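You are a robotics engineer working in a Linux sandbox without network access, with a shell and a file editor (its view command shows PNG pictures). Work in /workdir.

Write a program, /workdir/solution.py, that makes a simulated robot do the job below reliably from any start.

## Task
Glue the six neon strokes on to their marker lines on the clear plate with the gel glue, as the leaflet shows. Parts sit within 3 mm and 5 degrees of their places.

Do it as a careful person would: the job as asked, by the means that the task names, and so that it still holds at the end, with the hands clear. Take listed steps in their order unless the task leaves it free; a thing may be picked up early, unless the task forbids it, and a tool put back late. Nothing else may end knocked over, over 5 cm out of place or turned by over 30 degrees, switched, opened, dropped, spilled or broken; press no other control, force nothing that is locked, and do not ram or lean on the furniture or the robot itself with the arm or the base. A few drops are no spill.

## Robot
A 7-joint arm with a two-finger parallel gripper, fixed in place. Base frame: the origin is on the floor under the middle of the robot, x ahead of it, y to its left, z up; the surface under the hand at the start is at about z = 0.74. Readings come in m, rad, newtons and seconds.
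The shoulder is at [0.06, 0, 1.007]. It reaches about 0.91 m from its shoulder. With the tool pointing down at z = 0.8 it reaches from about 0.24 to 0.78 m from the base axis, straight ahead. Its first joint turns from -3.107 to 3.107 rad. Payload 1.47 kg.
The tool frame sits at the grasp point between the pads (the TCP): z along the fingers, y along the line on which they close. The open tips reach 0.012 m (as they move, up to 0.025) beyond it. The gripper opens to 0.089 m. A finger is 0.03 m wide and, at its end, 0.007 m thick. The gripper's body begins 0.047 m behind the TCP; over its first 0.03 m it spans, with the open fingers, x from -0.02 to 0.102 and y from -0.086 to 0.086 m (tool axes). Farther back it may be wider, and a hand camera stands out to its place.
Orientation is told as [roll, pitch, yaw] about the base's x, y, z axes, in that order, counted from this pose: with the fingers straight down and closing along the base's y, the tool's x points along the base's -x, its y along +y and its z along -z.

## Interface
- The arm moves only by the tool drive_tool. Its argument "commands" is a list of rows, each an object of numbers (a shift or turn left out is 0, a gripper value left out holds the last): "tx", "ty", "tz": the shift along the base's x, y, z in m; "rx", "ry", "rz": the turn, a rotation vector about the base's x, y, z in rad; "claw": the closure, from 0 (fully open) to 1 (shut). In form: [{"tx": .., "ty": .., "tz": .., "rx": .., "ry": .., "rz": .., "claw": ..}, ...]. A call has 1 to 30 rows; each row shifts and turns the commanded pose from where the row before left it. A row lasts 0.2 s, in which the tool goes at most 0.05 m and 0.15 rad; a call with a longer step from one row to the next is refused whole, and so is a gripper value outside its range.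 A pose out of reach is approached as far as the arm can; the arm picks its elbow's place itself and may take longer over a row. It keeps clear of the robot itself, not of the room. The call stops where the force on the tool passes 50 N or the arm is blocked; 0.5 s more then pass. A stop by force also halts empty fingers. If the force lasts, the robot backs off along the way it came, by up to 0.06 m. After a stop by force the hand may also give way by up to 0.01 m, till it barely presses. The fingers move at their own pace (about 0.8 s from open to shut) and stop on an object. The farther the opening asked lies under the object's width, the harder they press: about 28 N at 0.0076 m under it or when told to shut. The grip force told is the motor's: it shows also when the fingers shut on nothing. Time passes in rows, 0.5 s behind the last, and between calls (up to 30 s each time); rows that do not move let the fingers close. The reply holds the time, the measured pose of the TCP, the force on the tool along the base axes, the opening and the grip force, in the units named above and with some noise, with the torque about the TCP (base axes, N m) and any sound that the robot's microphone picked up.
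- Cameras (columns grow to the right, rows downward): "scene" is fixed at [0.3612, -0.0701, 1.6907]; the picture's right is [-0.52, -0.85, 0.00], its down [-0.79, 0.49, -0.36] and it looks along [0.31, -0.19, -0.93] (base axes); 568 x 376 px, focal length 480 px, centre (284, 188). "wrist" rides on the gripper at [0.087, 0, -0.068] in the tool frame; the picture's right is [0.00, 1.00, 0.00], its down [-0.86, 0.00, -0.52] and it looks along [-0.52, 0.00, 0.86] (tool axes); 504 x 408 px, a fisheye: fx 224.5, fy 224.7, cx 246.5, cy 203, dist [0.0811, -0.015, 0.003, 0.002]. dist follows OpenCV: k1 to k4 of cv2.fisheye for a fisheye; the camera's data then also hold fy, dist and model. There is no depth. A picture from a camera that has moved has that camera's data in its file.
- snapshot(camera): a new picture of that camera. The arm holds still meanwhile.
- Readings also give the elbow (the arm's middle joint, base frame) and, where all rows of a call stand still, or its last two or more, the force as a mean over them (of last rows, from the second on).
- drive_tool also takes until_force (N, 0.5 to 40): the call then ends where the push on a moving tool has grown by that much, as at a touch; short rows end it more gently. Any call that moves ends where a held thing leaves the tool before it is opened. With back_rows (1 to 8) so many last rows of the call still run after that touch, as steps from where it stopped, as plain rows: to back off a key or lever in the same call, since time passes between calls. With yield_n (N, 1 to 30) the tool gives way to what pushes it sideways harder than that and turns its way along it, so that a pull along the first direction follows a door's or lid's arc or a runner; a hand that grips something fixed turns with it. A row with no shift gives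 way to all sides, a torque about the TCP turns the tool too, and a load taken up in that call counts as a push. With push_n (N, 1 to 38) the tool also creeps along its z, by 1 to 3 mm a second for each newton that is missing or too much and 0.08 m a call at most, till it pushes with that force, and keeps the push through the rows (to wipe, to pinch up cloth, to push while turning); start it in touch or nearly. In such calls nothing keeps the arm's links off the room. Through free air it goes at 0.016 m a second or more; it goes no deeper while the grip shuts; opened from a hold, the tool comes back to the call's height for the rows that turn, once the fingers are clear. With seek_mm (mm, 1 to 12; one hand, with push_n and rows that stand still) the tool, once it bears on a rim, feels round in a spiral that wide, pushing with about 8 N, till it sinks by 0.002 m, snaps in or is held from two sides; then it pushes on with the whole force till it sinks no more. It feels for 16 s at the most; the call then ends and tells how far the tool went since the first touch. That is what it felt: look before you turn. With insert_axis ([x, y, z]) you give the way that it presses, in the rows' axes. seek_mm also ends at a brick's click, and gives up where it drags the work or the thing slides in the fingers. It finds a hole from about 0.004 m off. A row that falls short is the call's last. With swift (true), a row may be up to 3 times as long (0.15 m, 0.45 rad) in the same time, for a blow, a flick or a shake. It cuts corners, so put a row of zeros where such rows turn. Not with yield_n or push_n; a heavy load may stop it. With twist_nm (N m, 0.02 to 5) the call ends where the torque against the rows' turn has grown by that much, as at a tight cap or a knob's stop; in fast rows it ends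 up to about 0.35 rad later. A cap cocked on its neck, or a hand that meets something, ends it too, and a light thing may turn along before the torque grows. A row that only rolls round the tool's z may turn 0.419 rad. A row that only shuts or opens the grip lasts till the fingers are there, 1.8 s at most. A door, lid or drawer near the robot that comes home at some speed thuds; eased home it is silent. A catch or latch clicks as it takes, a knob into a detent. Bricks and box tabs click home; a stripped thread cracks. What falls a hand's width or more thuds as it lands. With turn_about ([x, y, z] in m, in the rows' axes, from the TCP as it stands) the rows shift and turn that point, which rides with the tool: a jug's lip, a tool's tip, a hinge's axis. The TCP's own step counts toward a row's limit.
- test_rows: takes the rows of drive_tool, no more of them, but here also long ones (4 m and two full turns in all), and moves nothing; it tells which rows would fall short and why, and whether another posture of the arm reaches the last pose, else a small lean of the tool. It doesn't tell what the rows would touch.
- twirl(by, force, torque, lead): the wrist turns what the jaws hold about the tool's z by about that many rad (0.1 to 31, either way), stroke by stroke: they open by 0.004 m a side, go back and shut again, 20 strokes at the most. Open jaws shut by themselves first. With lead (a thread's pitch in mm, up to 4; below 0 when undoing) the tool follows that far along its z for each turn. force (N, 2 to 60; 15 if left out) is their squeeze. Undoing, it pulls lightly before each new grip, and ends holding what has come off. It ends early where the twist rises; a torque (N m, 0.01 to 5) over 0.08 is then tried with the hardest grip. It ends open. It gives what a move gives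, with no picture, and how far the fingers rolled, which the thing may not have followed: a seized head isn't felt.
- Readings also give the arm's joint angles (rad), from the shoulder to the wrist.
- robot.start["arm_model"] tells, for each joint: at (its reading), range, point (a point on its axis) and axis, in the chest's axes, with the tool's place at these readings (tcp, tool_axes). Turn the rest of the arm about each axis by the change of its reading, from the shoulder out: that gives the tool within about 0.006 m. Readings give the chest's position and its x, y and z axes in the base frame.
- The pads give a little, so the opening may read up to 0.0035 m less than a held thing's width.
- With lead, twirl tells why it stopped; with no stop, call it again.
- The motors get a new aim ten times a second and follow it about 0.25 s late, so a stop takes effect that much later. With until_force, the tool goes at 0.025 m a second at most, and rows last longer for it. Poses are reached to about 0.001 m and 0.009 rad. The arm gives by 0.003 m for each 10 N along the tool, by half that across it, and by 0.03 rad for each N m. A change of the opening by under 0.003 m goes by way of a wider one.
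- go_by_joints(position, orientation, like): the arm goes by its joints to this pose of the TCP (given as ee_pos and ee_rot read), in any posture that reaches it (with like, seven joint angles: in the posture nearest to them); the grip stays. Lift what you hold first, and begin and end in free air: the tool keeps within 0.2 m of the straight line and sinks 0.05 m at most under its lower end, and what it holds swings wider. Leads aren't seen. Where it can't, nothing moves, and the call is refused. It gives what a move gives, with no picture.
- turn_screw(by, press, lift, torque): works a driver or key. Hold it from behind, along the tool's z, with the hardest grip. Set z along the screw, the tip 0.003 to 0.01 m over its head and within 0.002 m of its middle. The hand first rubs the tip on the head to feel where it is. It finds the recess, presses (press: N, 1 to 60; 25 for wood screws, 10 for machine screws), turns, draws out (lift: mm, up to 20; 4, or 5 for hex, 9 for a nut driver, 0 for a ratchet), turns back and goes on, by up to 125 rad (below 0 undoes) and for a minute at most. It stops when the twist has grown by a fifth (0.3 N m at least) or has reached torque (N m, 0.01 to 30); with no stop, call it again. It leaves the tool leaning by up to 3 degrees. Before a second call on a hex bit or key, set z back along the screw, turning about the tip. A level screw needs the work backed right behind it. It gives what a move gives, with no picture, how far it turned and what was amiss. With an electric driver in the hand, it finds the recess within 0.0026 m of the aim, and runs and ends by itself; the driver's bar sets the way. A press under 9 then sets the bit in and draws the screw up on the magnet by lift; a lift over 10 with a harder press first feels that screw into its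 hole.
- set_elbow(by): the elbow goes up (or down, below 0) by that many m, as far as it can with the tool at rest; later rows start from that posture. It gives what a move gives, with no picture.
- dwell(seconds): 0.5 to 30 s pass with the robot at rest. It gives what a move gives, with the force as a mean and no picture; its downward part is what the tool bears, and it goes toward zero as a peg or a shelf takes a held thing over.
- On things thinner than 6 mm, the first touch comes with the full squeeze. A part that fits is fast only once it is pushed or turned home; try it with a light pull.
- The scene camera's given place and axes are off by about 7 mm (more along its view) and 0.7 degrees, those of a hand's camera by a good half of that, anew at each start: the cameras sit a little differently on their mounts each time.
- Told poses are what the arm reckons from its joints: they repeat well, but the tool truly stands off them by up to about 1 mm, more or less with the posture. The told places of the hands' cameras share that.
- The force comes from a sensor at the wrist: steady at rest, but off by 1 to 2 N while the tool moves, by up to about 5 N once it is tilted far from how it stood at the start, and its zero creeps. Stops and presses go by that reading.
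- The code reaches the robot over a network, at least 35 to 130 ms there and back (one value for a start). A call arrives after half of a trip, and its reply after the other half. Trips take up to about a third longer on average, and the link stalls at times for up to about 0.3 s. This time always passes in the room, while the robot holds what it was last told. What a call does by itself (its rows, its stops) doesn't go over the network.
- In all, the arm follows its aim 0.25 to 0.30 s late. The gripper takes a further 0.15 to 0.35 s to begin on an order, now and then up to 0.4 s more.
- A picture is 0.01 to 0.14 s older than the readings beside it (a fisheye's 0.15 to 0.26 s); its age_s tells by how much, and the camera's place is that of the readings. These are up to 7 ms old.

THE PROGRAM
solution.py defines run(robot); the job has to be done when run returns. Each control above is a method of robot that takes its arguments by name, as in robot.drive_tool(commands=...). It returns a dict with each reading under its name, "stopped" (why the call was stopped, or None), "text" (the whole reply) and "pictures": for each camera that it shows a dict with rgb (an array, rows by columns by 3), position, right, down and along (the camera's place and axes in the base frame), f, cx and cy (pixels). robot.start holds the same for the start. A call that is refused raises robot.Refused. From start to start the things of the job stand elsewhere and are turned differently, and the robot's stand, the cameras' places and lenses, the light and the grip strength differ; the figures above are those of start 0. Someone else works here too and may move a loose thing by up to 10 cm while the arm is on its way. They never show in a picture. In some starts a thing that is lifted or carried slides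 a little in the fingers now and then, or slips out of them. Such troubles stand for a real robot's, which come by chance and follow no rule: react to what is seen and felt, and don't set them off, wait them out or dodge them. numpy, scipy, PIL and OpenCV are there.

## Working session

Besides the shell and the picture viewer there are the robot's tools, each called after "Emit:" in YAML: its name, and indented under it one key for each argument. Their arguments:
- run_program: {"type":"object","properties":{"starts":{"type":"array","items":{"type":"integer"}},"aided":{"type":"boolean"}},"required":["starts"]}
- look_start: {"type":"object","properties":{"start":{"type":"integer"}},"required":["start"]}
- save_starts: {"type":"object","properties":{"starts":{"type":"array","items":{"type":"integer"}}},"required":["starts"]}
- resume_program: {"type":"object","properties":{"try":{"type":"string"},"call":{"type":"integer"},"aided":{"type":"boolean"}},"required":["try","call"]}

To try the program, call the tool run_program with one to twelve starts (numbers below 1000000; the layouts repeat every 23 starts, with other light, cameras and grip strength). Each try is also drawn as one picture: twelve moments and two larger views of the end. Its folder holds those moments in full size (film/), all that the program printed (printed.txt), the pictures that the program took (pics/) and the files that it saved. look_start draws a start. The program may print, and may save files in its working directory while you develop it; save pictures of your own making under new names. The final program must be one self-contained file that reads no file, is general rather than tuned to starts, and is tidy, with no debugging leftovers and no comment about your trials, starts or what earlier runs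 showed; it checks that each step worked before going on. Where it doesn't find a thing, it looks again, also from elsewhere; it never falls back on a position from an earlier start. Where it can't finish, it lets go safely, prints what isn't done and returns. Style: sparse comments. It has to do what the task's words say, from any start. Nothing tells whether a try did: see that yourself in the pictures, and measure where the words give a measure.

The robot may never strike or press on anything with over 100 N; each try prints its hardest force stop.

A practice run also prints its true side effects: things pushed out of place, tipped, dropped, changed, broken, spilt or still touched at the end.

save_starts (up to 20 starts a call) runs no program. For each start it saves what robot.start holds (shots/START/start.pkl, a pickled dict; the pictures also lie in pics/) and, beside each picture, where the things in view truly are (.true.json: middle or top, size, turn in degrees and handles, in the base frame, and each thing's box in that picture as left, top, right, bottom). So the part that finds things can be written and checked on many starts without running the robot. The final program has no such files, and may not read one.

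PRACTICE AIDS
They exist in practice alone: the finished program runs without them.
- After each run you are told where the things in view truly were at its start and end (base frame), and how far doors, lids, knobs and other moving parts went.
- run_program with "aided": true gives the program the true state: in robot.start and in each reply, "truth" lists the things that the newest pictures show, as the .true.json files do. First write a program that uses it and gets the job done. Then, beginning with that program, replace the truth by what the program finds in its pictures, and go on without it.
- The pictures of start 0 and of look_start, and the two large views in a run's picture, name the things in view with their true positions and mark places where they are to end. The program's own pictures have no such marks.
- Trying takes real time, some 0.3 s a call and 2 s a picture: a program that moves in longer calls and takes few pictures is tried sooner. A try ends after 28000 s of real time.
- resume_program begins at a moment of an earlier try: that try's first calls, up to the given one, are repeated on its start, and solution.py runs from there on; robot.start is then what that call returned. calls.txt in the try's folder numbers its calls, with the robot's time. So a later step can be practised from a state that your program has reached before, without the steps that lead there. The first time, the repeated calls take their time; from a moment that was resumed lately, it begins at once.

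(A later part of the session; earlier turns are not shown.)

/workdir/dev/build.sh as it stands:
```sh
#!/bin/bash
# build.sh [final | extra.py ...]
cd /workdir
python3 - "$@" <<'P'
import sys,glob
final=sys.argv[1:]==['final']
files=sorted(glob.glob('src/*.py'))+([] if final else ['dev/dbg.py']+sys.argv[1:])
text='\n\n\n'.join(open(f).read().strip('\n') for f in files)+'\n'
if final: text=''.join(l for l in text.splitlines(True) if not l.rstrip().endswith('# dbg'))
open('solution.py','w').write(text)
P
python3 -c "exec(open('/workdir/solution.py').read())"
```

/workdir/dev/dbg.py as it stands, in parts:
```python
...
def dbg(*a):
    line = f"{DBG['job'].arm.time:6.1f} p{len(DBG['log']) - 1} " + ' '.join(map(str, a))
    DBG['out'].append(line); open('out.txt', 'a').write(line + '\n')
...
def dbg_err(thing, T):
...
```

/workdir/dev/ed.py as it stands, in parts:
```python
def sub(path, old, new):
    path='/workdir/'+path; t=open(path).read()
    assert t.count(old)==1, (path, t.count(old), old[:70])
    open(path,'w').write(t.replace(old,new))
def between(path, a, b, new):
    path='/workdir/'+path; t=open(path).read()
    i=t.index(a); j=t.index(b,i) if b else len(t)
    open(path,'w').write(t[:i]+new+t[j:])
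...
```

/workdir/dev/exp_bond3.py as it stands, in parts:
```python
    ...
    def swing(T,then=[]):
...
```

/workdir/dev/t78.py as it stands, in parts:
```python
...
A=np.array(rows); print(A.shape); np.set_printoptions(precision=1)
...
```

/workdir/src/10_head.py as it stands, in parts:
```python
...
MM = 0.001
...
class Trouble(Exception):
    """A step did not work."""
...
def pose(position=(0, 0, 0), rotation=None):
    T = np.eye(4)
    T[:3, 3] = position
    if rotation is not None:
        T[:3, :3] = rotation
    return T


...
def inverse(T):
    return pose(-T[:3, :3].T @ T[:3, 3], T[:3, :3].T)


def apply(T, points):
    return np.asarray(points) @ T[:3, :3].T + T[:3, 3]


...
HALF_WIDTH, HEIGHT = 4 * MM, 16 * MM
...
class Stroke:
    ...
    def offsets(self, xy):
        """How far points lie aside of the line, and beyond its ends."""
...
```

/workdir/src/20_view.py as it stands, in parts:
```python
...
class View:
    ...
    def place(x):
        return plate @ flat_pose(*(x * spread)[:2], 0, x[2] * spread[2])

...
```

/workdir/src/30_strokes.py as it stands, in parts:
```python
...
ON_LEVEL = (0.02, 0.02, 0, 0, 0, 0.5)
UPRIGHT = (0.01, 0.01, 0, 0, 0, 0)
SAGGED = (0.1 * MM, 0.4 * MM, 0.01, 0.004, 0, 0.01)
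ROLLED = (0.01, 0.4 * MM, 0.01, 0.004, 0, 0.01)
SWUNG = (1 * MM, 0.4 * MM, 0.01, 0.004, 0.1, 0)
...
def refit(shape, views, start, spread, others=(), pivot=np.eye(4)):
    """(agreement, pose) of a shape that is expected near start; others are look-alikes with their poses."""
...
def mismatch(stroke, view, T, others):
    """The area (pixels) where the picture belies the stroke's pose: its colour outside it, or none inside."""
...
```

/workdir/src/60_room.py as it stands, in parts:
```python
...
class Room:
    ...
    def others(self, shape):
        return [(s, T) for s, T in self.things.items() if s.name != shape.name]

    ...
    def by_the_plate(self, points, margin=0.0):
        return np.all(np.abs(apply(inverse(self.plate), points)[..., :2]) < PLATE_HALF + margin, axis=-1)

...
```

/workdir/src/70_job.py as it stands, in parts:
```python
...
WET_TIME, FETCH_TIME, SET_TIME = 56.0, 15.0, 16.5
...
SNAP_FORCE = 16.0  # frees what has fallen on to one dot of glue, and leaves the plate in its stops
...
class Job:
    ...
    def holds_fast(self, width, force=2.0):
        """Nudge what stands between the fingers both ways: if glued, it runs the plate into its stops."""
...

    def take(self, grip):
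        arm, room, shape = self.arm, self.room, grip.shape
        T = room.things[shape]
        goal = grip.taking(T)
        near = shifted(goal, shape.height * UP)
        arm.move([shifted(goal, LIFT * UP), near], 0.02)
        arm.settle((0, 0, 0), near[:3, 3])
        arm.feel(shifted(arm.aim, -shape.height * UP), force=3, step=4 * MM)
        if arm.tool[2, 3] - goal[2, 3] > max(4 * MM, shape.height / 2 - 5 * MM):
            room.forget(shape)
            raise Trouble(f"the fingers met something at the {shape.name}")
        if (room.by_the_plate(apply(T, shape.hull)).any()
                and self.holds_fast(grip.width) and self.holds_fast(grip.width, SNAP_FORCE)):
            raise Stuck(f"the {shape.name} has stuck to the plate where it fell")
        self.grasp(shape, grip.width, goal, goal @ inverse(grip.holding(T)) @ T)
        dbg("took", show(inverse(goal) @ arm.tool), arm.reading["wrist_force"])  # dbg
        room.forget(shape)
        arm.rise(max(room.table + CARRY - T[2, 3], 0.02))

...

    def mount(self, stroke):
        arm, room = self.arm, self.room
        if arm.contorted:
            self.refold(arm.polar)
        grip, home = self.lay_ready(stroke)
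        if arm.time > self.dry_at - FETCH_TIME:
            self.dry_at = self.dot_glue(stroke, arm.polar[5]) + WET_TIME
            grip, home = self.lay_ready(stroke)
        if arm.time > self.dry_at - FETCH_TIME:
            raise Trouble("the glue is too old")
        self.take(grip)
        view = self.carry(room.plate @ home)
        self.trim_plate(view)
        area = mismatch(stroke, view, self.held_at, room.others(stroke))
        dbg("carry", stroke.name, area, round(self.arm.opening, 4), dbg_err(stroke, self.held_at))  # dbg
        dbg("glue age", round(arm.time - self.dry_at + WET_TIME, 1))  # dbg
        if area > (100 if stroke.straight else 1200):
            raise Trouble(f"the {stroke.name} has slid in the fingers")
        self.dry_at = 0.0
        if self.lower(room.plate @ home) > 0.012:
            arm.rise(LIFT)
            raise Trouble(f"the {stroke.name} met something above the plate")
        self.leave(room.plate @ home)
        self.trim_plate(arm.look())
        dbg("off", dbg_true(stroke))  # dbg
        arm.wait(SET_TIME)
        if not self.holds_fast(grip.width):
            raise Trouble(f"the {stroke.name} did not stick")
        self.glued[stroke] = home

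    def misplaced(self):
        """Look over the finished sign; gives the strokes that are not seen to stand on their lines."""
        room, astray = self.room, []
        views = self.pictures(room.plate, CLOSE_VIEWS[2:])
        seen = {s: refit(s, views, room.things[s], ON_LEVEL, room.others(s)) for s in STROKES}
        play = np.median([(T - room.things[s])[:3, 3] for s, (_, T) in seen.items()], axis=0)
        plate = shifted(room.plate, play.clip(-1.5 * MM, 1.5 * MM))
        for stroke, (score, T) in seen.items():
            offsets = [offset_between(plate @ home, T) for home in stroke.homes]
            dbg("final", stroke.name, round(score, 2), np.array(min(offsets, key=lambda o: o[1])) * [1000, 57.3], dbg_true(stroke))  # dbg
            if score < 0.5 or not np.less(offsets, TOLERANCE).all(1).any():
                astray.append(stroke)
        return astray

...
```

```bash
cd /workdir; cp -r src bak/src_1224_0430; dev/build.sh final; python3 dev/lint.py; wc -l solution.py; grep -n "dbg" solution.py; grep -n "" runs/050_start148/out.txt | sed -n '1,400p' | awk -F: '$1>0' | grep -n -B22 -A12 "did not get there" | cut -c1-230 | head -70
```

```text
unused local rough_yaw {'_points'}
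2062 lines
2062 solution.py
2-2:  41.5 p9 survey [ 570.  -180.4  747.1   -0.    -0.   -90.1] found 6 leaflets [[718.0, -208.4, 3.0], [742.0, 207.6, -8.0]] mount [  0.87   0.28  -5.28 -12.38   2.64  -2.33]
3-3:  41.5 p9 ==== blue vee
4-4:  53.1 p10 over blue vee 0.99 [-0.6  0.7  0.1] err [-1.  -0.7  0.1] 0 tilt 0 cost 0.0
5-5:  58.4 p11 holder 0.89 [ 0.2 -1.3] err [ 0.1 -0.5  0.6] tilt 0
6-6:  61.9 p11 gripped [-0.1  0.2 -0.7 -0.2 -0.1  0.2] [0.2, 0.2, 0.3]
7-7:  63.3 p12 hold glue bottle 0.95 [-0.  -0.3  0.1 -0.3  0.   0. ] 0.0259 old err [ 0.2 -0.8 -0. ] tilt 0 new err [ 0.1 -0.9  0.1] tilt 0
8-8:  65.2 p12 route 0 0 13
9-9:  68.5 p13 hold glue bottle 0.93 [-0.  -0.1 -0.1 -0.1 -0.   0. ] 0.0256 old err [ 0.1 -0.3 -0.1] tilt 0 new err [ 0.1 -0.3 -0.2] tilt 0
10-10:  68.5 p13 plate 133 [ 0.7  0.4 -0. ]
11-11:  73.2 p13 dot [ 0.1 -0.  -0.2] [0.0, 0.2, 0.8]
12-12:  76.6 p13 dot [ 0.7  0.6 -0.3] [0.0, 0.3, 0.5]
13-13:  80.9 p13 dot [ 0.3 -0.4  0.2] [-0.1, 0.3, 0.9]
14-14:  82.5 p14 hold glue bottle 0.9 [-0.  -0.2 -0.1 -0.1  0.  -0. ] 0.0256 old err [ 0.5 -0.3 -0.1] tilt 0 new err [ 0.5 -0.3 -0.2] tilt 0
15-15:  82.5 p14 dots seen 3 of 3
16-16:  82.5 p14 route 0 0 11
17-17:  85.7 p15 hold glue bottle 0.91 [-0.  -0.6  0.  -0.4  0.   0. ] 0.0256 old err [ 0.5 -0.9 -0.2] tilt 0 new err [ 0.4 -1.  -0.2] tilt 0
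18-18:  87.5 p16 hold glue bottle 0.93 [ 0.  -0.1  0.2 -0.1 -0.   0. ] 0.0256 old err [ 0.1 -0.8 -0.3] tilt 0 new err [ 0.  -0.9 -0.1] tilt 0
19-19:  92.7 p16 returned [0.5 0.8 0. ] [0.0, 0.2, 0.5]
20-20:  95.4 p17 holder 0.86 [ 1.4 -1.4] err [ 0.1 -0.5  0.6] tilt 0
21-21: 100.8 p18 over blue vee 0.99 [ 0.6  0.  -0. ] err [-0.7 -0.3  0.1] -0 tilt 0 cost 0.0
22-22: 106.9 p18 took [-0.5 -0.3  0.4  0.1  0.1 -0. ] [0.2, 0.1, 0.4]
23-23: 107.9 p18 route 0 0 22
24:24: 112.5 p18 TROUBLE the arm did not get there (stopped in row 20: the held thing left the tool; the commanded pose is now the measured one) | 0.0002, 0.0002, 1.0069] chest axes: [[1.0, -0.0001, 0.0001], [0.0001, 1.0, 0.0001],
25-25: 129.4 p25 made out blue vee 0.87 Tumbled [570.1 -84.  748.   -0.9  -1.8 -36.9] 2
26-26: 147.9 p29 made out blue vee 0.89 Stroke [569.6 -83.7 748.4   0.    0.1 -36.5] 0
27-27: 147.9 p29 twin 0 0.656 0.23 h 8.8
28-28: 147.9 p29 twin 180 0 0.251 h 6.4
29-29: 147.9 p29 seen Stroke err [-0.2 -0.4  1.4] -1 tilt 0
30-30: 153.3 p30 over blue vee 0.98 [-0.2  0.4  0.2] err [-0.1  0.   1.4] -0 tilt 0 cost 0.0
31-31: 177.2 p30 BOND [(0.3, -0.1), (1.8, -0.2), (1.7, 0.1), (2.7, 0.1), (2.7, 0.1), (4.0, 0.2), (4.0, 0.0), (4.0, 0.1), (5.0, 0.2), (5.5, 0.1), (6.4, 0.3), (6.4, 0.0), (7.7, 0.0), (7.7, 0.0)]
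32-32: 198.7 p30 BOND [(0.9, -0.1), (1.9, -0.1), (1.8, 0.0), (3.2, 0.1), (3.1, 0.0), (3.1, 0.1), (3.9, 0.2), (4.7, 0.0), (5.5, 0.3), (5.5, 0.0), (6.8, 0.2), (6.8, 0.1), (6.8, -0.0), (7.8, -0.1)]
33-33: 200.8 p30 ==== long blue stroke
34-34: 204.0 p31 over long blue stroke 0.99 [0.1 0.3 0. ] err [ 0.3 -1.1  0.1] -0 tilt 0 cost 0.0
35-35: 207.2 p32 holder 0.92 [ 0.3 -1.3] err [ 0.1 -0.5  0.6] tilt 0
36-36: 211.0 p32 gripped [ 0.1  0.5 -0.3 -0.3 -0.2 -0.3] [0.2, 0.0, 0.1]
--
54-54: 263.9 p40 plate 35 [0.  0.1 0.1]
55-55: 263.9 p40 carry long blue stroke 0 0.008 err [ 0.1 -0.5 -0.1] 0 tilt 0
56-56: 263.9 p40 glue age 40.7
57-57: 269.9 p40 down [-0.1  0.   1.   0.  -0.1  0.3] [-1.6, 0.2, 4.7] 7.3
58-58: 271.5 p41 plate 30 [-0.3 -0.6  0.2]
59-59: 271.5 p41 off TRUE [1. 0. 1.] 0.0 tilt 0
60-60: 307.9 p41 BOND [(0.5, -0.8), (1.0, 2.2), (1.0, 2.4), (1.1, 4.0), (1.2, 3.9), (1.2, 5.4), (1.2, 7.0), (1.3, 7.0), (1.3, 8.4), (1.4, 9.8), (1.4, 10.6), (1.4, 10.7), (1.4, 10.6), (2.0, 13.0)]
61-61: 310.8 p41 ==== short green stroke
62-62: 314.6 p42 over short green stroke 0.99 [ 0.   0.3 -0.4] err [-0.5 -0.6  0.1] -1 tilt 0 cost 0.0
63-63: 318.2 p43 holder 0.96 [-0.2  0.4] err [ 0.1 -0.5  0.6] tilt 0
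64-64: 322.6 p43 gripped [ 0.3 -0.4 -0.  -0.2 -0.  -0.4] [0.2, -0.5, 0.2]
65-65: 324.1 p44 hold glue bottle 0.94 [-0.  -0.1  0.4 -0.2 -0.   0. ] 0.0259 old err [-0.3 -0.3 -0. ] tilt 0 new err [-0.3 -0.2  0.4] tilt 0
66-66: 326.1 p44 route 0 0 13
67-67: 329.4 p45 hold glue bottle 0.94 [ 0.  -0.1  0.4 -0.2  0.   0. ] 0.0259 old err [-0.6 -0.3  0.3] tilt 0 new err [-0.6 -0.3  0.7] tilt 0
68-68: 329.4 p45 plate 37 [ 0.1 -0.4 -0.1]
69-69: 333.9 p45 dot [-0.4 -0.7 -0.2] [0.0, -0.4, 0.4]
70-70: 336.8 p45 dot [ 0.3  0.9 -0.2] [0.1, -0.5, 0.4]
71-71: 338.2 p46 hold glue bottle 0.76 [  3.9  -0.6 -34.   -0.3  -7.2  -0. ] 0.0256 old err [ 4.4 -0.3 32.7] tilt 1 new err [ 2.3 -0.4 -1.7] tilt 1
72-72: 338.2 p46 dots seen 2 of 2
73-73: 338.2 p46 route 0 0 16
74-74: 343.0 p47 hold glue bottle 0.78 [-0.1 -1.  -0.9 -0.7  0.  -0. ] 0.0256 old err [ 2.1 -0.4 -1.7] tilt 6 new err [ 2.  -0.8 -2.6] tilt 6
75-75: 345.1 p48 hold glue bottle 0.83 [-0.1 -0.2  1.7 -0.2  0.  -0. ] 0.0256 old err [ 2.1 -0.9 -2.3] tilt 7 new err [ 2.  -1.  -0.6] tilt 7
76:76: 347.4 p48 TROUBLE the arm did not get there (out of reach) | 289, -0.1142, 1.1599] joints allow a turn about the tool's z of: [0.524, -6.109] chest position: [-0.0003, 0.0004, 1.0069] chest axes: [[1.0, 0.0, 0.0002], [0.0, 
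77-77: 349.2 p50 route 0 0 3
78-78: 365.7 p55 made out glue bottle 0.9 Fallen [ 594.7 -340.3  741.     1.9   -0.3  130.1] 2
79-79: 381.3 p59 made out glue bottle 0.88 Fallen [ 595.4 -340.5  740.7    1.    -0.5  130.4] 1
80-80: 381.3 p59 facing [array([0.15, 0.46, 0.1 , 0.13]), array([0.38, 0.77, 0.63, 0.48])]
81-81: 381.3 p59 seen Fallen err [-0.1  0.2  0.2] tilt 90
82-82: 394.8 p60 over glue bottle 1.0 [-0.2 -0.1  0.3] err [-0.3  0.3  0.2] tilt 90 cost 2.62
83-83: 399.6 p60 took [-0.3  0.3  0.3 -0.  -0.2  0.6] [0.3, -0.4, -0.1]
84-84: 400.6 p60 route 0 0 28
85:85: 401.8 p60 TROUBLE the arm did not get there (stopped in row 3: the held thing left the tool; the commanded pose is now the measured one) | st position: [-0.0001, 0.0002, 1.0069] chest axes: [[1.0, 0.0, 0.0], [0.0, 1.0, 0.00
86-86: 421.6 p67 made out glue bottle 0.9 Fallen [ 599.  -349.   738.8   -1.9    1.3  128.7] 2
87-87: 437.4 p71 made out glue bottle 0.88 Fallen [ 598.9 -348.6  741.1    0.5   -0.2  129.7] 0
```

Emit:
run_program:
  starts: [154,155]

```text
start 154: the program ran to its end; ended at 728 s after 488 calls; force stops 0; side effects: none; picture: runs/052_start154/film.png
truly, at the start (base frame, m): blue neon vee middle [0.736, 0.151, 0.748], turned -158.0 degrees; long blue neon stroke middle [0.454, 0.142, 0.748], turned -1.0 degrees; short green neon stroke middle [0.439, -0.168, 0.748], turned -162.0 degrees; long green neon stroke middle [0.411, 0.006, 0.748], turned 150.0 degrees; orange neon curl middle [0.778, 0.044, 0.748], turned 73.0 degrees; pink neon hook middle [0.634, -0.392, 0.748], turned -124.0 degrees; new module middle [0.57, 0.375, 0.749], turned -84.0 degrees; scrap tray middle [0.695, 0.335, 0.752], turned -90.0 degrees; arrow sign board middle [0.62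, 0.565, 0.763], turned -90.0 degrees
truly, at the end (base frame, m): blue neon vee middle [0.619, -0.079, 0.755], turned -90.0 degrees; long blue neon stroke middle [0.662, -0.08, 0.756], turned -90.0 degrees; short green neon stroke middle [0.566, -0.08, 0.755], turned -90.0 degrees; long green neon stroke middle [0.537, -0.079, 0.755], turned 90.0 degrees; orange neon curl middle [0.68, -0.021, 0.755], turned -89.0 degrees; pink neon hook middle [0.689, -0.117, 0.756], turned -89.0 degrees; marked clear plate middle [0.62, -0.079, 0.745], turned -90.0 degrees; gel glue bottle middle [0.735, -0.275, 0.8], turned -86.0 degrees; cocktail sign leaflet middle [0.919, -0.08, 0.873], turned -90.0 degrees
the fingers did not close on the short green stroke; trying again
the glue is too old; trying again

start 155: the program ran to its end; ended at 682 s after 442 calls; force stops 0; side effects: none; picture: runs/052_start155/film.png
truly, at the start (base frame, m): blue neon vee middle [0.531, 0.087, 0.748], turned 92.0 degrees; long blue neon stroke middle [0.398, 0.098, 0.748], turned 3.0 degrees; short green neon stroke middle [0.403, -0.115, 0.748], turned -160.0 degrees; long green neon stroke middle [0.722, -0.206, 0.748], turned -28.0 degrees; orange neon curl middle [0.726, 0.131, 0.748], turned 142.0 degrees; pink neon hook middle [0.573, -0.341, 0.748], turned 19.0 degrees; new module middle [0.52, 0.325, 0.749], turned -84.0 degrees; scrap tray middle [0.645, 0.285, 0.752], turned -90.0 degrees
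truly, at the end (base frame, m): blue neon vee middle [0.568, -0.131, 0.756], turned -90.0 degrees; long blue neon stroke middle [0.61, -0.13, 0.755], turned -90.0 degrees; short green neon stroke middle [0.514, -0.131, 0.755], turned -90.0 degrees; long green neon stroke middle [0.486, -0.13, 0.756], turned 90.0 degrees; orange neon curl middle [0.63, -0.071, 0.755], turned -89.0 degrees; pink neon hook middle [0.637, -0.166, 0.755], turned -90.0 degrees; marked clear plate middle [0.57, -0.13, 0.745], turned -90.0 degrees; gel glue bottle middle [0.686, -0.325, 0.8], turned -90.0 degrees; cocktail sign leaflet middle [0.869, -0.13, 0.873], turned -90.0 degrees
```

View /workdir/runs/052_start154/film.png

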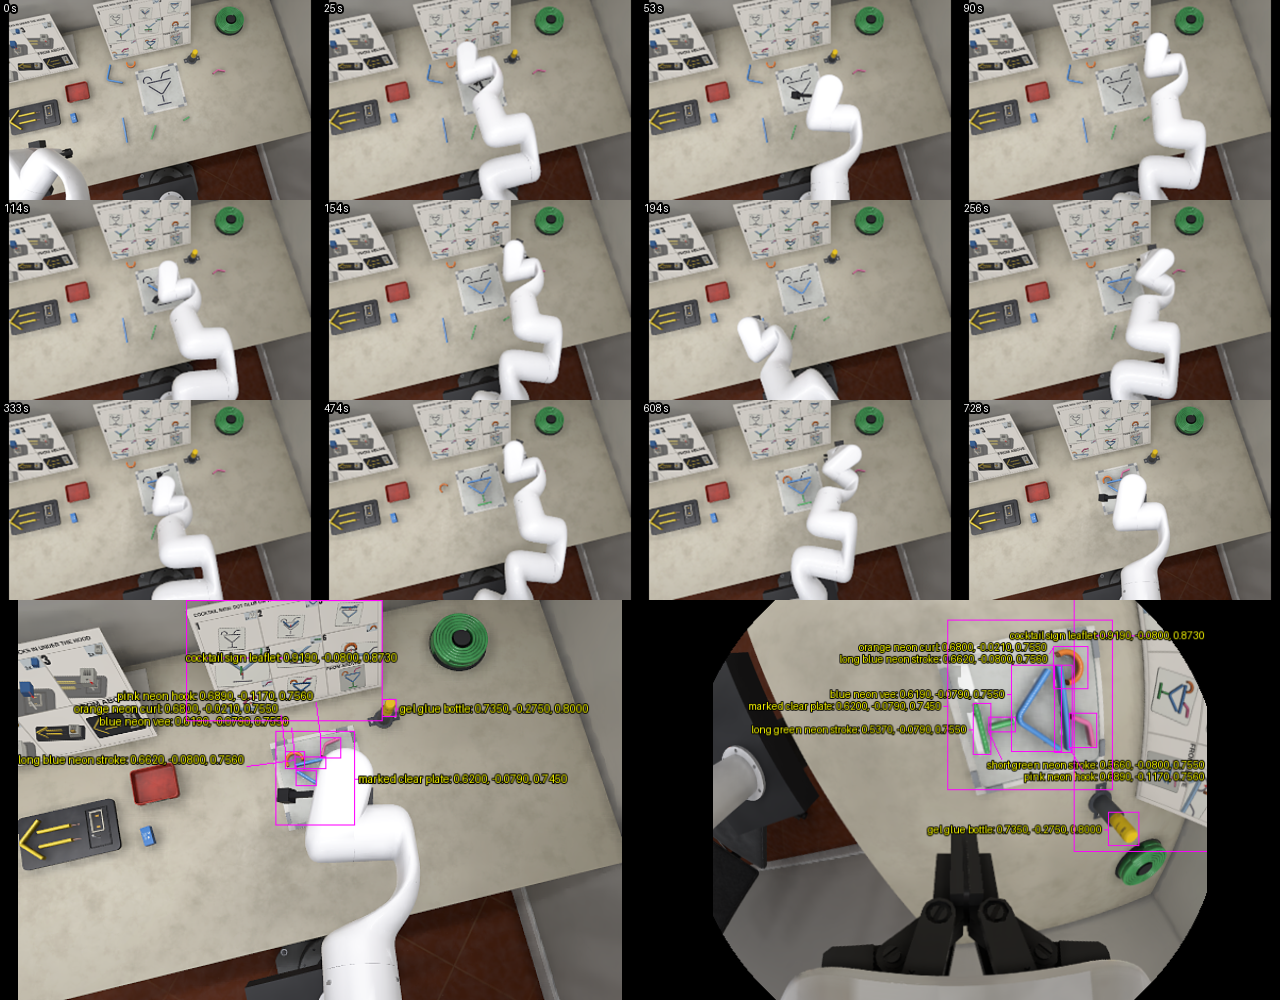

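```bash
cd /workdir; cp solution.py bak/final_052.py; ls runs/052_start154 runs/052_start154/pics | head -30; cut -c1-170 runs/052_start154/calls.txt | sed -n '175,235p'
```

```text
runs/052_start154:
calls.txt
film
film.png
pics
printed.txt
solution.py

runs/052_start154/pics:
000_scene.json
000_scene.png
000_wrist.json
000_wrist.png
004_wrist.json
004_wrist.png
007_wrist.json
007_wrist.png
009_wrist.json
009_wrist.png
011_wrist.json
011_wrist.png
014_wrist.json
014_wrist.png
016_wrist.json
016_wrist.png
019_wrist.json
019_wrist.png
021_wrist.json
021_wrist.png
024_wrist.json
175 260.9 s drive_tool
176 261.7 s drive_tool
177 263.4 s drive_tool
178 264.6 s drive_tool
179 265.4 s drive_tool
180 267.0 s drive_tool
181 268.4 s drive_tool
182 268.5 s snapshot
183 268.8 s test_rows
184 272.0 s drive_tool
185 272.1 s snapshot
186 274.0 s drive_tool
187 274.1 s snapshot
188 275.3 s drive_tool
189 276.1 s drive_tool
190 276.9 s drive_tool
191 279.0 s drive_tool
192 280.4 s drive_tool
193 281.6 s drive_tool
194 281.7 s snapshot
195 281.9 s test_rows
196 286.5 s drive_tool
197 286.6 s snapshot
198 288.0 s drive_tool
199 288.8 s drive_tool
200 290.2 s drive_tool
201 291.4 s drive_tool
202 292.6 s drive_tool
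203 294.1 s drive_tool
204 294.1 s test_rows
205 295.9 s drive_tool
206 296.0 s snapshot
207 296.2 s test_rows
208 297.6 s drive_tool
209 297.6 s snapshot
210 299.1 s drive_tool
211 299.9 s drive_tool
212 300.7 s drive_tool
213 302.1 s drive_tool
214 303.5 s drive_tool
215 304.5 s drive_tool
216 304.6 s test_rows
217 307.8 s drive_tool
218 308.9 s dwell
219 309.0 s snapshot
220 309.8 s drive_tool
221 311.0 s drive_tool
222 312.4 s drive_tool
223 313.3 s drive_tool
224 314.9 s drive_tool
225 316.1 s drive_tool
226 316.2 s snapshot
227 333.3 s dwell
228 334.7 s drive_tool
229 336.3 s drive_tool
230 338.0 s drive_tool
231 339.0 s drive_tool
232 340.2 s drive_tool
233 341.4 s drive_tool
234 341.6 s test_rows
235 346.6 s drive_tool
```

```bash
cd /workdir; python3 - <<'P'
import cv2,numpy as np
ims=[cv2.imread(f'runs/052_start154/pics/{k}_wrist.png') for k in (197,206,209)]
cv2.imwrite('/tmp/a.png',np.hstack(ims))
P
grep -n "contorted\|def make_out" -A0 src/*.py | head; cat src/35_things.py
```

```text
src/35_things.py:125:def make_out(thing, views, room, near, radius):
--
src/50_arm.py:152:    def contorted(self):
--
src/70_job.py:168:        if self.arm.contorted:
--
src/70_job.py:568:        if arm.contorted:
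# ---------------------------------------------------------------- finding the other things

LEAFLET_WIDTH, LEAFLET_HEIGHT, LEAFLET_SLOPE = 0.42, 0.265, 0.625
CELL = 4 * MM


def find_holder(views, z):
    """The holder's floor, where the sight lines to the bottle in it cross; None if that is not seen."""
    T = find(BOTTLE_IN_HOLDER, views, z)
    if T is None:
        return None
    rows, offsets = [np.eye(2) / 20], [np.zeros(2)]
    for view in views:
        score, seen = refit(BOTTLE_IN_HOLDER, [view], T, UPRIGHT)
        sight = seen[:2, 3] - view.camera[:2, 3]
        if score > 0.7:
            rows.append(np.array([sight[::-1] * [1, -1], sight / 6]) / (sight @ sight))
            offsets.append(rows[-1] @ (seen - T)[:2, 3])
    return pose(T[:3, 3] + at_height(np.linalg.lstsq(np.vstack(rows), np.concatenate(offsets), rcond=None)[0], 0))


def colour_signs(views, colour):
    """Pictures that are 1 where this colour shows, and -1 where the bare table does."""
    masks = [colour_mask(v, colour, 3).astype(np.float32) for v in views]
    return [mask - v.plain * (1 - cv2.dilate(mask, np.ones((5, 5)))) * past_the_hand([v])
            for v, mask in zip(views, masks)]


def rough_poses(shape, views, room, near, radius):
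    """The likeliest places in this circle where the pictures show the shape's colour and none of them sees through."""
    signs = colour_signs(views, shape.colour)
    half, cells = int(norm(shape.spine).max() / CELL) + 8, area_grid(CELL, 0)[..., :2]
    searched = (room.bare & (norm(cells - SHOULDER[:2]) < 0.87) & (norm(cells - near[:2]) < radius)
                & ~room.on_look_alike(shape, cells))

    def drawn(yaw, width):
        image = np.zeros((2 * half + 1,) * 2, np.float32)
        p = apply(flat_pose(0, 0, 0, yaw), shape.core)[:, 1::-1] / CELL + half
        return cv2.polylines(image, [np.int32(p * 16)], False, 1.0, width, shift=4) / image.sum()

    best = np.zeros((3, *searched.shape))
    for z in room.table + np.array([5, 12, 19, 26]) * MM:
        votes = sum(v.warp(sign, at_height(cells, z)) for v, sign in zip(views, signs)).clip(0) * searched
        for yaw in np.radians(np.arange(0, 180 if shape.straight else 360, 6)):
            scores = cv2.filter2D(votes, -1, drawn(yaw, int(2 * shape.half / CELL) - 1) - drawn(yaw, 12) / 2)
            best = np.where(scores > best[0], np.broadcast_arrays(scores, z - shape.height / 2, yaw), best)
    for _ in range(4):
        cell = np.unravel_index(best[0].argmax(), searched.shape)
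        score, z, yaw = best[:, cell[0], cell[1]]
        if score > 0.4:
            yield flat_pose(*cells[cell], z, yaw)
        best[0] *= norm(cells - cells[cell]) > 0.06


def rough_attitudes(shape, views, room, near):
    """The likeliest poses of a stroke that has tumbled near this place."""
    signs = [cv2.GaussianBlur(sign, (0, 0), 2) for sign in colour_signs(views, shape.colour)]

    def votes(points):
        return np.mean([v.sample(sign, v.project(points)) for v, sign in zip(views, signs)], axis=0)

    reach = norm(shape.spine).max() + 0.015
    block = np.mgrid[-reach:reach:3 * MM, -reach:reach:3 * MM, 0:reach + 0.015:3 * MM].reshape(3, -1).T
    block = block + (*near[:2], room.table)
    weights = (votes(block) - 0.4).clip(0) * ~room.on_look_alike(shape, block) + 1e-9
    middle = weights @ block / weights.sum()
    poses = [pose(middle, R) @ pose(-shape.core.mean(0)) for R in Rotation.random(2000, random_state=0).as_matrix()]
    scores = votes(np.array([apply(T, shape.hull * [1, 1, 0.5] + HEIGHT / 4 * UP) for T in poses])).mean(1)
    return [poses[k] for k in np.argsort(-scores)[:2]]


def facing(fallen, views, T):
    """T, turned end for end if the edges of the bottle's nozzle, or the gloss on a stroke's round side, say so."""
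    def strip(P, view, image, x, y, z):
        return view.warp(image, apply(P, at_height(np.stack(np.meshgrid(x, y), axis=-1), z)))

    def nozzle(P, view):
        shade = strip(P, view, view.shade, fallen.length / 2 + np.arange(8, 27, 2) * MM,
                      np.arange(-6, 6.1, 0.5) * MM, fallen.half)
        off_the_lines = cv2.erode(shade, np.ones((9, 1)))[1:] > 0.4
        return np.median((np.minimum(np.abs(np.diff(np.log(shade + 0.05), axis=0)), 0.05) * off_the_lines).sum(0))

    def gloss(P, view):
        face = strip(P, view, view.rgb.astype(np.float32), np.linspace(-0.4, 0.4, 25) * fallen.length,
                     np.arange(1.5, 6.6, 0.5) * MM, fallen.height)
        across = np.log(face.mean(1) + 8).mean(1)
        return (2 * across[2:-2] - across[:-4] - across[4:]).max()

    sign = nozzle if fallen.thing is BOTTLE else gloss
    dbg("facing", [np.array([sign(P, view) for view in views]) for P in (T, T @ flat_pose(0, 0, 0, np.pi))])  # dbg
    return max((T, T @ flat_pose(0, 0, 0, np.pi)), key=lambda P: sum(sign(P, view) for view in views))


def gloss_on_top(stroke, view, T):
    """How much a thin bright line stands out along the stroke's top; over 1 if that is glossy."""
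    p, t = stroke.along(np.arange(3 * MM, stroke.length - 2 * MM, MM))
    angles = np.radians(np.arange(-70, 71, 10))
    normals = at_height(t[:, None, ::-1] * [1, -1] * np.sin(angles)[:, None], np.cos(angles))
    points = apply(T, at_height(p, HEIGHT - HALF_WIDTH)[:, None] + HALF_WIDTH * normals)
    sights = view.camera[:3, 3] - points
    faced = (normals @ T[:3, :3].T * sights).sum(-1) > 0.5 * norm(sights)
    light = np.log(cv2.blur(view.warp(view.rgb.mean(2, dtype=np.float32), points), (1, 7)) + 1)
    ridge = (light[:, 1:-1] - (light[:, :-2] + light[:, 2:]) / 2) * (faced[:, :-2] & faced[:, 2:])
    return max(np.percentile(ridge.max(1), 75), 0.001) / (0.0043 * view.sharpness ** 3.5)


def right_way_up(stroke, views, room, T, benefit):
    """The stroke's shape and pose, T or its twin: the round top is glossy, and shows in the outline.

    benefit is that of the doubt, for standing upright."""
    tumbled, others = TUMBLED[stroke], room.others(stroke)

    def evidence(P):
        outlines = filter(None, (outline_near(tumbled, view, P, others) for view in views))
        gaps = np.concatenate([[0.0]] + [o.gaps(tumbled, P)[~o.doubtful] / MM for o in outlines])
        gaps = gaps[np.abs(gaps) < 2]
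        gloss = np.log(np.mean([gloss_on_top(stroke, v, P) for v in views])) + benefit if tilt_of(P) < 0.35 else 0
        dbg("twin", round(np.degrees(tilt_of(P))), round(gloss, 3), round(np.abs(gaps - np.median(gaps)).mean(), 3), "h", round((apply(P, stroke.core)[:, 2].mean() - room.table) * 1000 - 8, 1))  # dbg
        return gloss - 7 * np.abs(gaps - np.median(gaps)).mean()

    T = max((refit(tumbled, views, P, ANYHOW, others)[1] for P in (T, T @ tumbled.twin)), key=evidence)
    return (stroke, refit(stroke, views, T, ASKEW, others)[1]) if tilt_of(T) < 0.35 else (tumbled, T)


def make_out(thing, views, room, near, radius):
    """(agreement, shape, pose) of a thing that may stand askew, lie on its side or have tumbled."""
    fallen, best = FALLEN.get(thing), (0.0, None, None)
    places = list(rough_poses(fallen or thing, views, room, near, radius))

    def guesses():
        for rough in places:
            yield (fallen, rough, SLOPING) if fallen else (thing, rough, ASKEW)
            if fallen and thing is not BOTTLE:
                yield thing, rough @ pose(-HALF_WIDTH * UP) @ inverse(thing.holds[0][0]), ASKEW
        for rough in places[:2]:
            if thing is not BOTTLE and best[0] < 0.85:
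                for start in rough_attitudes(TUMBLED[thing], views, room, rough[:3, 3]):
                    yield TUMBLED[thing], start, ANYHOW

    for shape, start, spread in guesses():
        score, T = refit(shape, views, start, spread, room.others(thing))
        score -= 0.05 * isinstance(shape, Tumbled)
        if score > best[0] and room.on_look_alike(thing, apply(T, shape.core)).mean() < 0.5:
            best = score, shape, T
    dbg("made out", thing.name, round(best[0], 2), type(best[1]).__name__, best[1] and show(best[2]), best[1] and round(np.degrees(tilt_of(best[2]))))  # dbg
    return best


def past_the_hand(views):
    """1 at the pixels that the hand leaves free in these wrist pictures."""
    hidden = np.percentile([v.shade for v in views], 80, axis=0) < 0.4
    hidden[int(0.84 * len(hidden)):] = True
    return cv2.erode((~hidden).astype(np.float32), np.ones((9, 9)), borderValue=0)


def bare_table(views):
    """Which cells of area_grid some picture shows to be bare table."""
    grid, free = area_grid(CELL, TABLE_Z), past_the_hand(views)
    bare = [v.warp(free * v.plain, grid) > 0.5 for v in views]
    return np.any(bare, axis=0)


def find_leaflets(views, plate):
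    """Poses of the leaflets' lower edges: where print on a leaning plane agrees between the pictures."""
    free = past_the_hand(views)
    images = [np.dstack([np.log(v.shade + 0.1), free]) for v in views]
    xs, ys = plate[0, 3] + np.arange(0.1, 0.4, CELL), plate[1, 3] + np.arange(-0.8, 0.8, CELL)
    y, h = np.meshgrid(ys, np.arange(0.03, 0.2, CELL))

    def likeness(x):
        marks = []
        for view, image in zip(views, images):
            face = view.warp(image, np.stack([x + h * LEAFLET_SLOPE, y, TABLE_Z + h], axis=-1))
            soft = cv2.GaussianBlur(face, (0, 0), 2)
            marks.append(np.tanh(8 * (face[..., 0] - soft[..., 0])) * (soft[..., 1] > 0.97))
        return (np.sum(marks, 0) ** 2 - np.square(marks).sum(0)).mean(0)

    ridge = np.array([likeness(x) for x in xs], np.float32)
    ridge = np.clip(ridge - cv2.blur(ridge, (1, 11)), -0.3, 0.3)
    half, yaws, scores = int(LEAFLET_WIDTH / 2 / CELL), np.radians(np.arange(-15, 16)), []
    for yaw in yaws:
        edge = np.zeros((2 * half + 1,) * 2, np.float32)
        ends = half + np.outer([-1, 1], [np.cos(yaw), -np.sin(yaw)]) * half
        cv2.polylines(edge, [np.int32(ends * 16)], False, 1.0, shift=4)
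        scores.append(cv2.filter2D(ridge, -1, edge / edge.sum(), borderType=cv2.BORDER_CONSTANT))
    scores, found = np.array(scores), []
    while scores.max() > 0.09:
        k, i, j = np.unravel_index(scores.argmax(), scores.shape)
        found.append(flat_pose(xs[i], ys[j], TABLE_Z, yaws[k]))
        scores[:, :, max(j - 2 * half, 0):j + 2 * half] = 0
    return found[ WARN:0@0.005] global loadsave.cpp:275 findDecoder imread_('runs/052_start154/pics/197_wrist.png'): can't open/read file: check file path/integrity
[ WARN:0@0.005] global loadsave.cpp:275 findDecoder imread_('runs/052_start154/pics/206_wrist.png'): can't open/read file: check file path/integrity
[ WARN:0@0.005] global loadsave.cpp:275 findDecoder imread_('runs/052_start154/pics/209_wrist.png'): can't open/read file: check file path/integrity
Traceback (most recent call last):
  File "<stdin>", line 3, in <module>
cv2.error: OpenCV(4.12.0) :-1: error: (-5:Bad argument) in function 'imwrite'
> Overload resolution failed:
>  - img data type = object is not supported
>  - Expected Ptr<cv::UMat> for argument 'img'
```

```bash
cd /workdir; ls runs/052_start154/pics | grep png | sed -n '28,42p' | tr '\n' ' '; grep snapshot runs/052_start154/calls.txt | awk '{print $1}' | sed -n '26,40p' | tr '\n' ' '
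```

```text
143_wrist.png 146_wrist.png 149_wrist.png 156_wrist.png 160_wrist.png 170_wrist.png 178_wrist.png 190_wrist.png 193_wrist.png 199_wrist.png 204_wrist.png 212_wrist.png 216_wrist.png 218_wrist.png 225_wrist.png 119 122 124 131 134 143 151 161 164 170 174 182 185 187 194 
```

```bash
cd /workdir; cat > dev/pc.py <<'P'
# pc.py RUNDIR cols call...: montage of the snapshots taken at these calls
import sys,glob,cv2,numpy as np
d='runs/'+sys.argv[1]; cols=int(sys.argv[2])
calls=[int(l.split()[0]) for l in open(d+'/calls.txt') if 'snapshot' in l]
pngs=sorted(glob.glob(d+'/pics/*.png'),key=lambda f:int(f.split('/')[-1].split('_')[0]))[2:]
ims=[cv2.resize(cv2.imread(pngs[calls.index(int(c))]),(504,408)) for c in sys.argv[3:]]
ims+= [ims[0]*0]*(-len(ims)%cols)
cv2.imwrite('/tmp/a.png',np.vstack([np.hstack(ims[k:k+cols]) for k in range(0,len(ims),cols)]))
P
python3 dev/pc.py 052_start154 3 197 206 209
```

```text
(no output)
```

View /tmp/a.png

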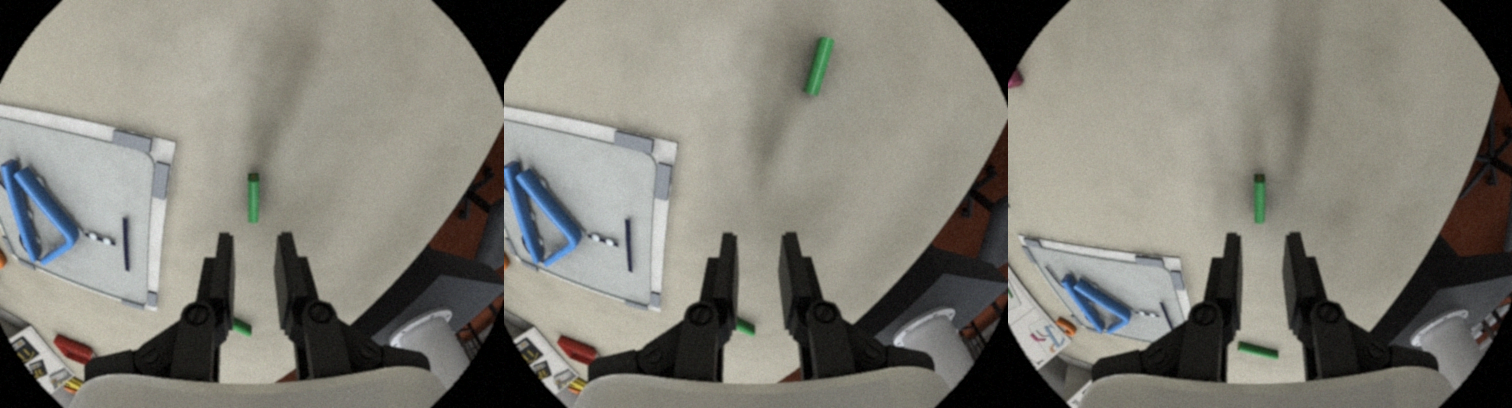

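```bash
cd /workdir; cat >> dev/t78.py <<'P'
m,t=A[:,2,3],A[:,3,0]
print('carry read vs pressed true: slope',np.polyfit(m,t,1).round(2))
for lim in (1.5,2,2.5,9):
    k=np.abs(m)<lim
    for g in (0,.5,.7,1): r=(t-g*m)[k]; print(lim,g,'kept',k.sum(),'of',len(k),'sd %.2f max %.1f'%(r.std(),np.abs(r).max()))
P
python3 dev/t78.py
```

```text
(60, 4, 5)
true x sd [0.8 1.  1.2 3.6] resid mean [-0.2 -0.1 -0.5 -0.8] sd [0.7 0.9 2.  4. ]
 -0.0  -0.2   0.0  -0.6   0.6 |   0.5   0.2   0.0   0.6   0.6 |   0.5  -8.5  41.0  -0.7   0.6 |   0.1  -8.6  41.0  -4.0   0.6
 -0.9  -0.2   0.0  -0.7   0.7 |  -2.3  -0.1   3.0  -2.3   0.7 |  -4.3   0.5   5.0  -4.3   0.7 |  -3.8  -0.2   2.0  -3.9   0.7
 -1.5   0.7   0.0  -1.8   1.1 |  -1.1   0.3   0.0  -2.0   1.1 |  -2.7   1.1   0.0  -1.6   1.1 |  -2.8   0.9   0.0  -1.6   1.1
 -2.0   0.3   0.0  -0.8   0.7 |  -1.5   0.4   0.0  -0.8   0.7 |  -2.0  -0.1   1.0  -1.0   0.7 |  -1.3   0.9   0.0  -0.7   0.7
 -1.3   0.7   0.0  -0.6   0.7 |  -1.0   0.8   0.0  -0.4   0.7 |  -2.6   1.5   2.0  -2.3   0.7 |  -2.7   0.4   2.0  -2.3   0.7
 -2.0   0.7   0.0  -1.5   0.7 |  -1.8   0.2   0.0  -1.1   0.7 |  -2.0   0.3   0.0  -1.1   0.7 |  -1.5   0.7   0.0  -0.9   0.7
 -1.1   0.7   0.0  -0.9   0.7 |  -0.7   0.7   0.0  -0.4   0.7 |  -1.5   0.7   0.0  -0.5   0.7 |  -1.8   0.8   0.0  -0.4   0.7
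 -1.5   0.7   0.0  -0.9   0.7 |  -1.3   0.9   0.0  -0.6   0.7 |  -2.0   0.2   0.0  -0.6   0.7 |  -1.6   0.9   0.0  -0.4   0.7
 -0.8  -1.7   0.0  -1.4   0.5 |  -0.5  -2.6   0.0  -1.7   0.5 |  -2.2   1.4   1.0  -1.7   0.5 |  -2.5   2.1   1.0  -1.5   0.5
 -2.5  -1.7   0.0  -2.6   0.5 |  -2.8  -1.9   0.0  -2.6   0.5 |  -1.9  -2.4   0.0  -2.8   0.5 |  -2.1  -1.8   0.0  -2.3   0.5
  2.4  -0.8   0.0   0.4   1.1 |   1.9  -1.2   0.0   1.2   1.1 |   2.1  -1.8   0.0   1.2   1.1 |   2.3  -1.3   0.0   0.5   1.1
  1.6  -2.4   0.0  -1.6   0.5 |   2.9  -1.9   2.0   0.1   0.5 |   2.6  -2.4   0.0   0.1   0.5 |   3.0  -1.9   0.0  -0.6   0.5
  0.2  -1.8   0.0  -0.6   0.5 |  -0.2  -1.9   0.0  -1.0   0.5 |   1.2 -15.8  52.0  -9.2   0.2 |  15.1 -25.4   0.0  -3.0  -1.3
 -0.6  -1.7   0.0  -0.5   0.5 |  -0.6  -3.7  10.0  -3.7   0.5 |  -0.9  -4.1  10.0  -3.4   0.5 |  -0.3  -1.8   0.0  -1.6   0.5
 -0.7  -1.7   0.0  -0.6   0.5 |  -0.9  -1.5   0.0  -1.2   0.5 |  -1.7 -12.8  45.0  -8.2   0.5 |  10.0 -21.4   0.0  -5.6  -1.0
 -0.3  -0.1   0.0  -0.4   0.6 |  -0.2  -0.1   0.0  -0.5   0.6 |  -2.8  -0.5   3.0  -2.8   0.6 |  -2.5  -0.0   1.0  -2.3   0.6
 -0.5  -0.1   0.0  -0.6   0.6 |  -0.4  -0.5   0.0  -0.5   0.6 |   1.1 -12.6  63.0  -6.5   0.3 |  18.5 -23.8   0.0  -0.2  -1.0
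carry read vs pressed true: slope [-1.1 -0.8]
1.5 0 kept 48 of 60 sd 0.96 max 3.0
1.5 0.5 kept 48 of 60 sd 0.80 max 2.9
1.5 0.7 kept 48 of 60 sd 0.77 max 2.9
1.5 1 kept 48 of 60 sd 0.76 max 2.8
2 0 kept 51 of 60 sd 1.05 max 3.0
2 0.5 kept 51 of 60 sd 0.85 max 2.9
2 0.7 kept 51 of 60 sd 0.80 max 2.9
2 1 kept 51 of 60 sd 0.76 max 2.8
2.5 0 kept 52 of 60 sd 1.09 max 3.0
2.5 0.5 kept 52 of 60 sd 0.86 max 2.9
2.5 0.7 kept 52 of 60 sd 0.80 max 2.9
2.5 1 kept 52 of 60 sd 0.76 max 2.8
9 0 kept 59 of 60 sd 3.01 max 18.5
9 0.5 kept 59 of 60 sd 3.47 max 21.7
9 0.7 kept 59 of 60 sd 3.69 max 23.0
9 1 kept 59 of 60 sd 4.05 max 25.0
```

```bash
cd /workdir; cat dev/t51.py; python3 dev/t51.py 041 042 045 049 2>&1 | tail -30; cat dev/ed.py
```

```text
exec(open('/workdir/dev/load.py').read())
import sys,re,os,time
rows={}
for d in sorted(sum([glob.glob(f'/workdir/runs/{int(a):03d}_*') for a in sys.argv[1:]],[])):
    if not os.path.exists(d+'/log.pkl'): continue
    L=runlog(d[14:]); lines=open(d+'/out.txt').read().split('\n')
    for k,line in enumerate(lines):
        if ' off TRUE' in line:
            i=int(re.search(r' p(\d+) ',line)[1]); c=L[i-1]; h=L[i-2]
            if not c['held'] or c['held'] not in TN: continue
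            s=BYNAME[c['held']]; n=TN[s.name]
            if n not in c['T'] or n not in h['T'] or L[i]['T'][n]['tilt']>2: continue
            def loc(l,e):
                x=-l['tool'][:3,0]*[1,1,0]; x/=norm(x); return np.array([e@x,e@np.cross(UP,x)])*1000
            ov=[x for x in lines[:k] if ' over ' in x][-1]; e0=np.array(re.search(r'err \[(.*?)\]',ov)[1].split(),float)/1000
            e1=centre(s,c['tool']@c['in_hand'])-c['T'][n]['centre']
            p=L[i]['T'].get('marked clear plate'); P=L[i]['plate']
            ep=P[:3,3]-p['centre']
            e2=np.array(re.search(r'TRUE \[(.*?)\]',line)[1].split(),float)/1000
            dn=np.array(re.search(r'\[(.*?)\]',[x for x in lines[:k] if ' down ' in x][-1])[1].split(),float)
            rows.setdefault(s.name,[]).append((d[14:],np.r_[-loc(h,e0),-loc(c,e1),loc(c,ep),loc(c,e2),np.degrees(np.arccos(-c['tool'][2,2]))]))
print('true-believed: hover(x,y) carry(x,y) | plate believed-true | final | lean')
for k,r in rows.items():
    a=np.array([x[1] for x in r]); print(k,len(r),'\n mean',a.mean(0).round(1),'\n sd  ',a.std(0).round(1))
    for d,x in r:
        if norm(x[6:8])>1.9: print('   ',d,x.round(1))
 mean [-0.4  0.3 -0.3  0.1 -0.1 -0.  -0.5  0.1  0.4] 
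 sd   [0.7 0.6 0.7 0.5 0.5 0.5 0.6 0.5 1.2]
    045_start145 [-2.   0.4 -1.   0.3 -0.7  0.1 -1.4  1.4  0.1]
long blue stroke 48 
 mean [ 0.2  0.1  0.3 -0.   0.   0.   0.2 -0.   0.8] 
 sd   [0.6 0.4 0.7 0.5 0.6 0.6 0.8 0.7 3.6]
    045_start135 [-0.1  0.1  1.  -0.2  1.2  0.8  2.   1.   0.4]
    045_start136 [ 1.8  0.8  0.8  0.6  1.6 -1.   2.  -1.   0.2]
short green stroke 49 
 mean [ 0.2  0.1  0.1 -0.1  0.1  0.2  0.2  0.2  1.3] 
 sd   [0.6 0.6 0.7 0.5 0.5 0.7 0.7 0.6 3.6]
long green stroke 48 
 mean [-0.   0.2  0.   0.1  0.1  0.1  0.1 -0.1  2.4] 
 sd   [0.7 0.6 0.6 0.4 0.6 0.6 0.8 0.7 7.1]
    041_start115 [-0.1  1.1 -0.1  0.2  0.7 -0.8 -1.  -2.   0. ]
    045_start138 [ 0.3 -0.2  0.7  0.2  0.9  0.3  2.  -0.   0.2]
    049_start150 [ 0.6 -0.2  0.4  0.1  0.8  0.8  2.   0.   8.9]
    049_start152 [ 2.1 -0.4  1.4 -0.4  0.5  1.1  2.   0.   0.2]
orange curl 45 
 mean [-0.4  0.1 -0.6  0.1  0.1  0.3 -0.4  0.1  1.3] 
 sd   [0.7 0.7 1.  0.6 0.4 0.6 1.1 0.7 2.8]
    042_start126 [-0.5  0.4  2.3  0.1 -0.1  0.2  2.5 -0.6  0.2]
    042_start131 [-1.1 -1.1 -2.4  0.2  0.1  1.4 -2.3  1.5  0.3]
    049_start136 [-0.8 -0.5 -2.4 -0.5  0.7  1.3 -2.5  0.5  0.4]
    049_start148 [-0.2 -0.1 -2.5  0.1 -0.1  1.4 -3.3  1.7  0.2]
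pink hook 45 
 mean [-0.1  0.1  0.1  0.  -0.   0.  -0.1 -0.1  4.7] 
 sd   [0.7 0.6 0.9 0.4 0.8 0.7 0.9 0.7 9.8]
    041_start116 [ 1.7 -0.   1.8 -0.3 -0.   1.2  1.4  1.5 34.4]
    049_start145 [ 0.4  1.1  0.7  0.4  0.5 -2.1  1.3 -2.2  0.2]
def sub(path, old, new):
    path='/workdir/'+path; t=open(path).read()
    assert t.count(old)==1, (path, t.count(old), old[:70])
    open(path,'w').write(t.replace(old,new))
def between(path, a, b, new):
    path='/workdir/'+path; t=open(path).read()
    i=t.index(a); j=t.index(b,i) if b else len(t)
    open(path,'w').write(t[:i]+new+t[j:])
H,V,S,G,A,R,J=('src/'+n+'.py' for n in ('10_head','20_view','30_strokes','35_things','50_arm','60_room','70_job'))
```

```bash
cd /workdir; python3 - <<'P'
exec(open('/workdir/dev/ed.py').read())
sub(S,'''UPRIGHT = (0.01, 0.01, 0, 0, 0, 0)
''','''UPRIGHT = (0.01, 0.01, 0, 0, 0, 0)
CREPT = (5 * MM, 0.3 * MM, 0, 0, 0, 0.05)
''')
sub(J,'''    def mount(self, stroke):
''','''    def sits_true(self, grip, view):
        """Whether the held stroke is where it was gripped. The curl can creep along the pads, which span it;
        a short creep is allowed for, but a long one looks like a swing."""
        stroke = self.held
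        area = mismatch(stroke, view, self.held_at, self.room.others(stroke))
        dbg("carry", stroke.name, area, round(self.arm.opening, 4), dbg_err(stroke, self.held_at))  # dbg
        if grip.width > 2 * HALF_WIDTH:
            _, seen = refit(stroke, [view], self.held_at, CREPT, pivot=grip.place)
            creep = (inverse(self.held_at @ grip.place) @ seen @ grip.place)[0, 3]
            self.in_hand = self.in_hand @ pose(0.8 * creep * grip.place[:3, 0])
            dbg("creep", round(creep * 1000, 1), dbg_err(stroke, self.held_at))  # dbg
            if abs(creep) > (1 + self.dot_rounds[stroke]) * MM:
                return False
        return area <= (100 if stroke.straight else 1200)

    def mount(self, stroke):
''')
between(J,'''        area = mismatch(stroke, view, self.held_at, room.others(stroke))
        dbg("carry"''','''            raise Trouble(f"the {stroke.name} has slid''','''        dbg("glue age", round(arm.time - self.dry_at + WET_TIME, 1))  # dbg
        if not self.sits_true(grip, view):
''')
sub(J,'''        if (room.by_the_plate(apply(T, shape.hull)).any()
                and self.holds_fast(grip.width) and self.holds_fast(grip.width, SNAP_FORCE)):
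''','''        if self.in_the_glue(shape) and self.holds_fast(grip.width) and self.holds_fast(grip.width, SNAP_FORCE):
''')
sub(J,'''    def take(self, grip):
''','''    def in_the_glue(self, shape):
        """Whether the shape lies on a line that has been dotted and is still bare."""
        core = apply(inverse(self.room.plate) @ self.room.things[shape], shape.core)
        return any(np.max(s.offsets((core - s.home[:3, 3])[:, :2]), axis=0).min() < shape.half + 8 * MM
                   for s in self.loose if self.dot_rounds[s])

    def take(self, grip):
''')
sub(J,"if score < 0.5 or not np.less","if score < 0.35 or not np.less")
P
dev/build.sh
```

```text
(no output)
```

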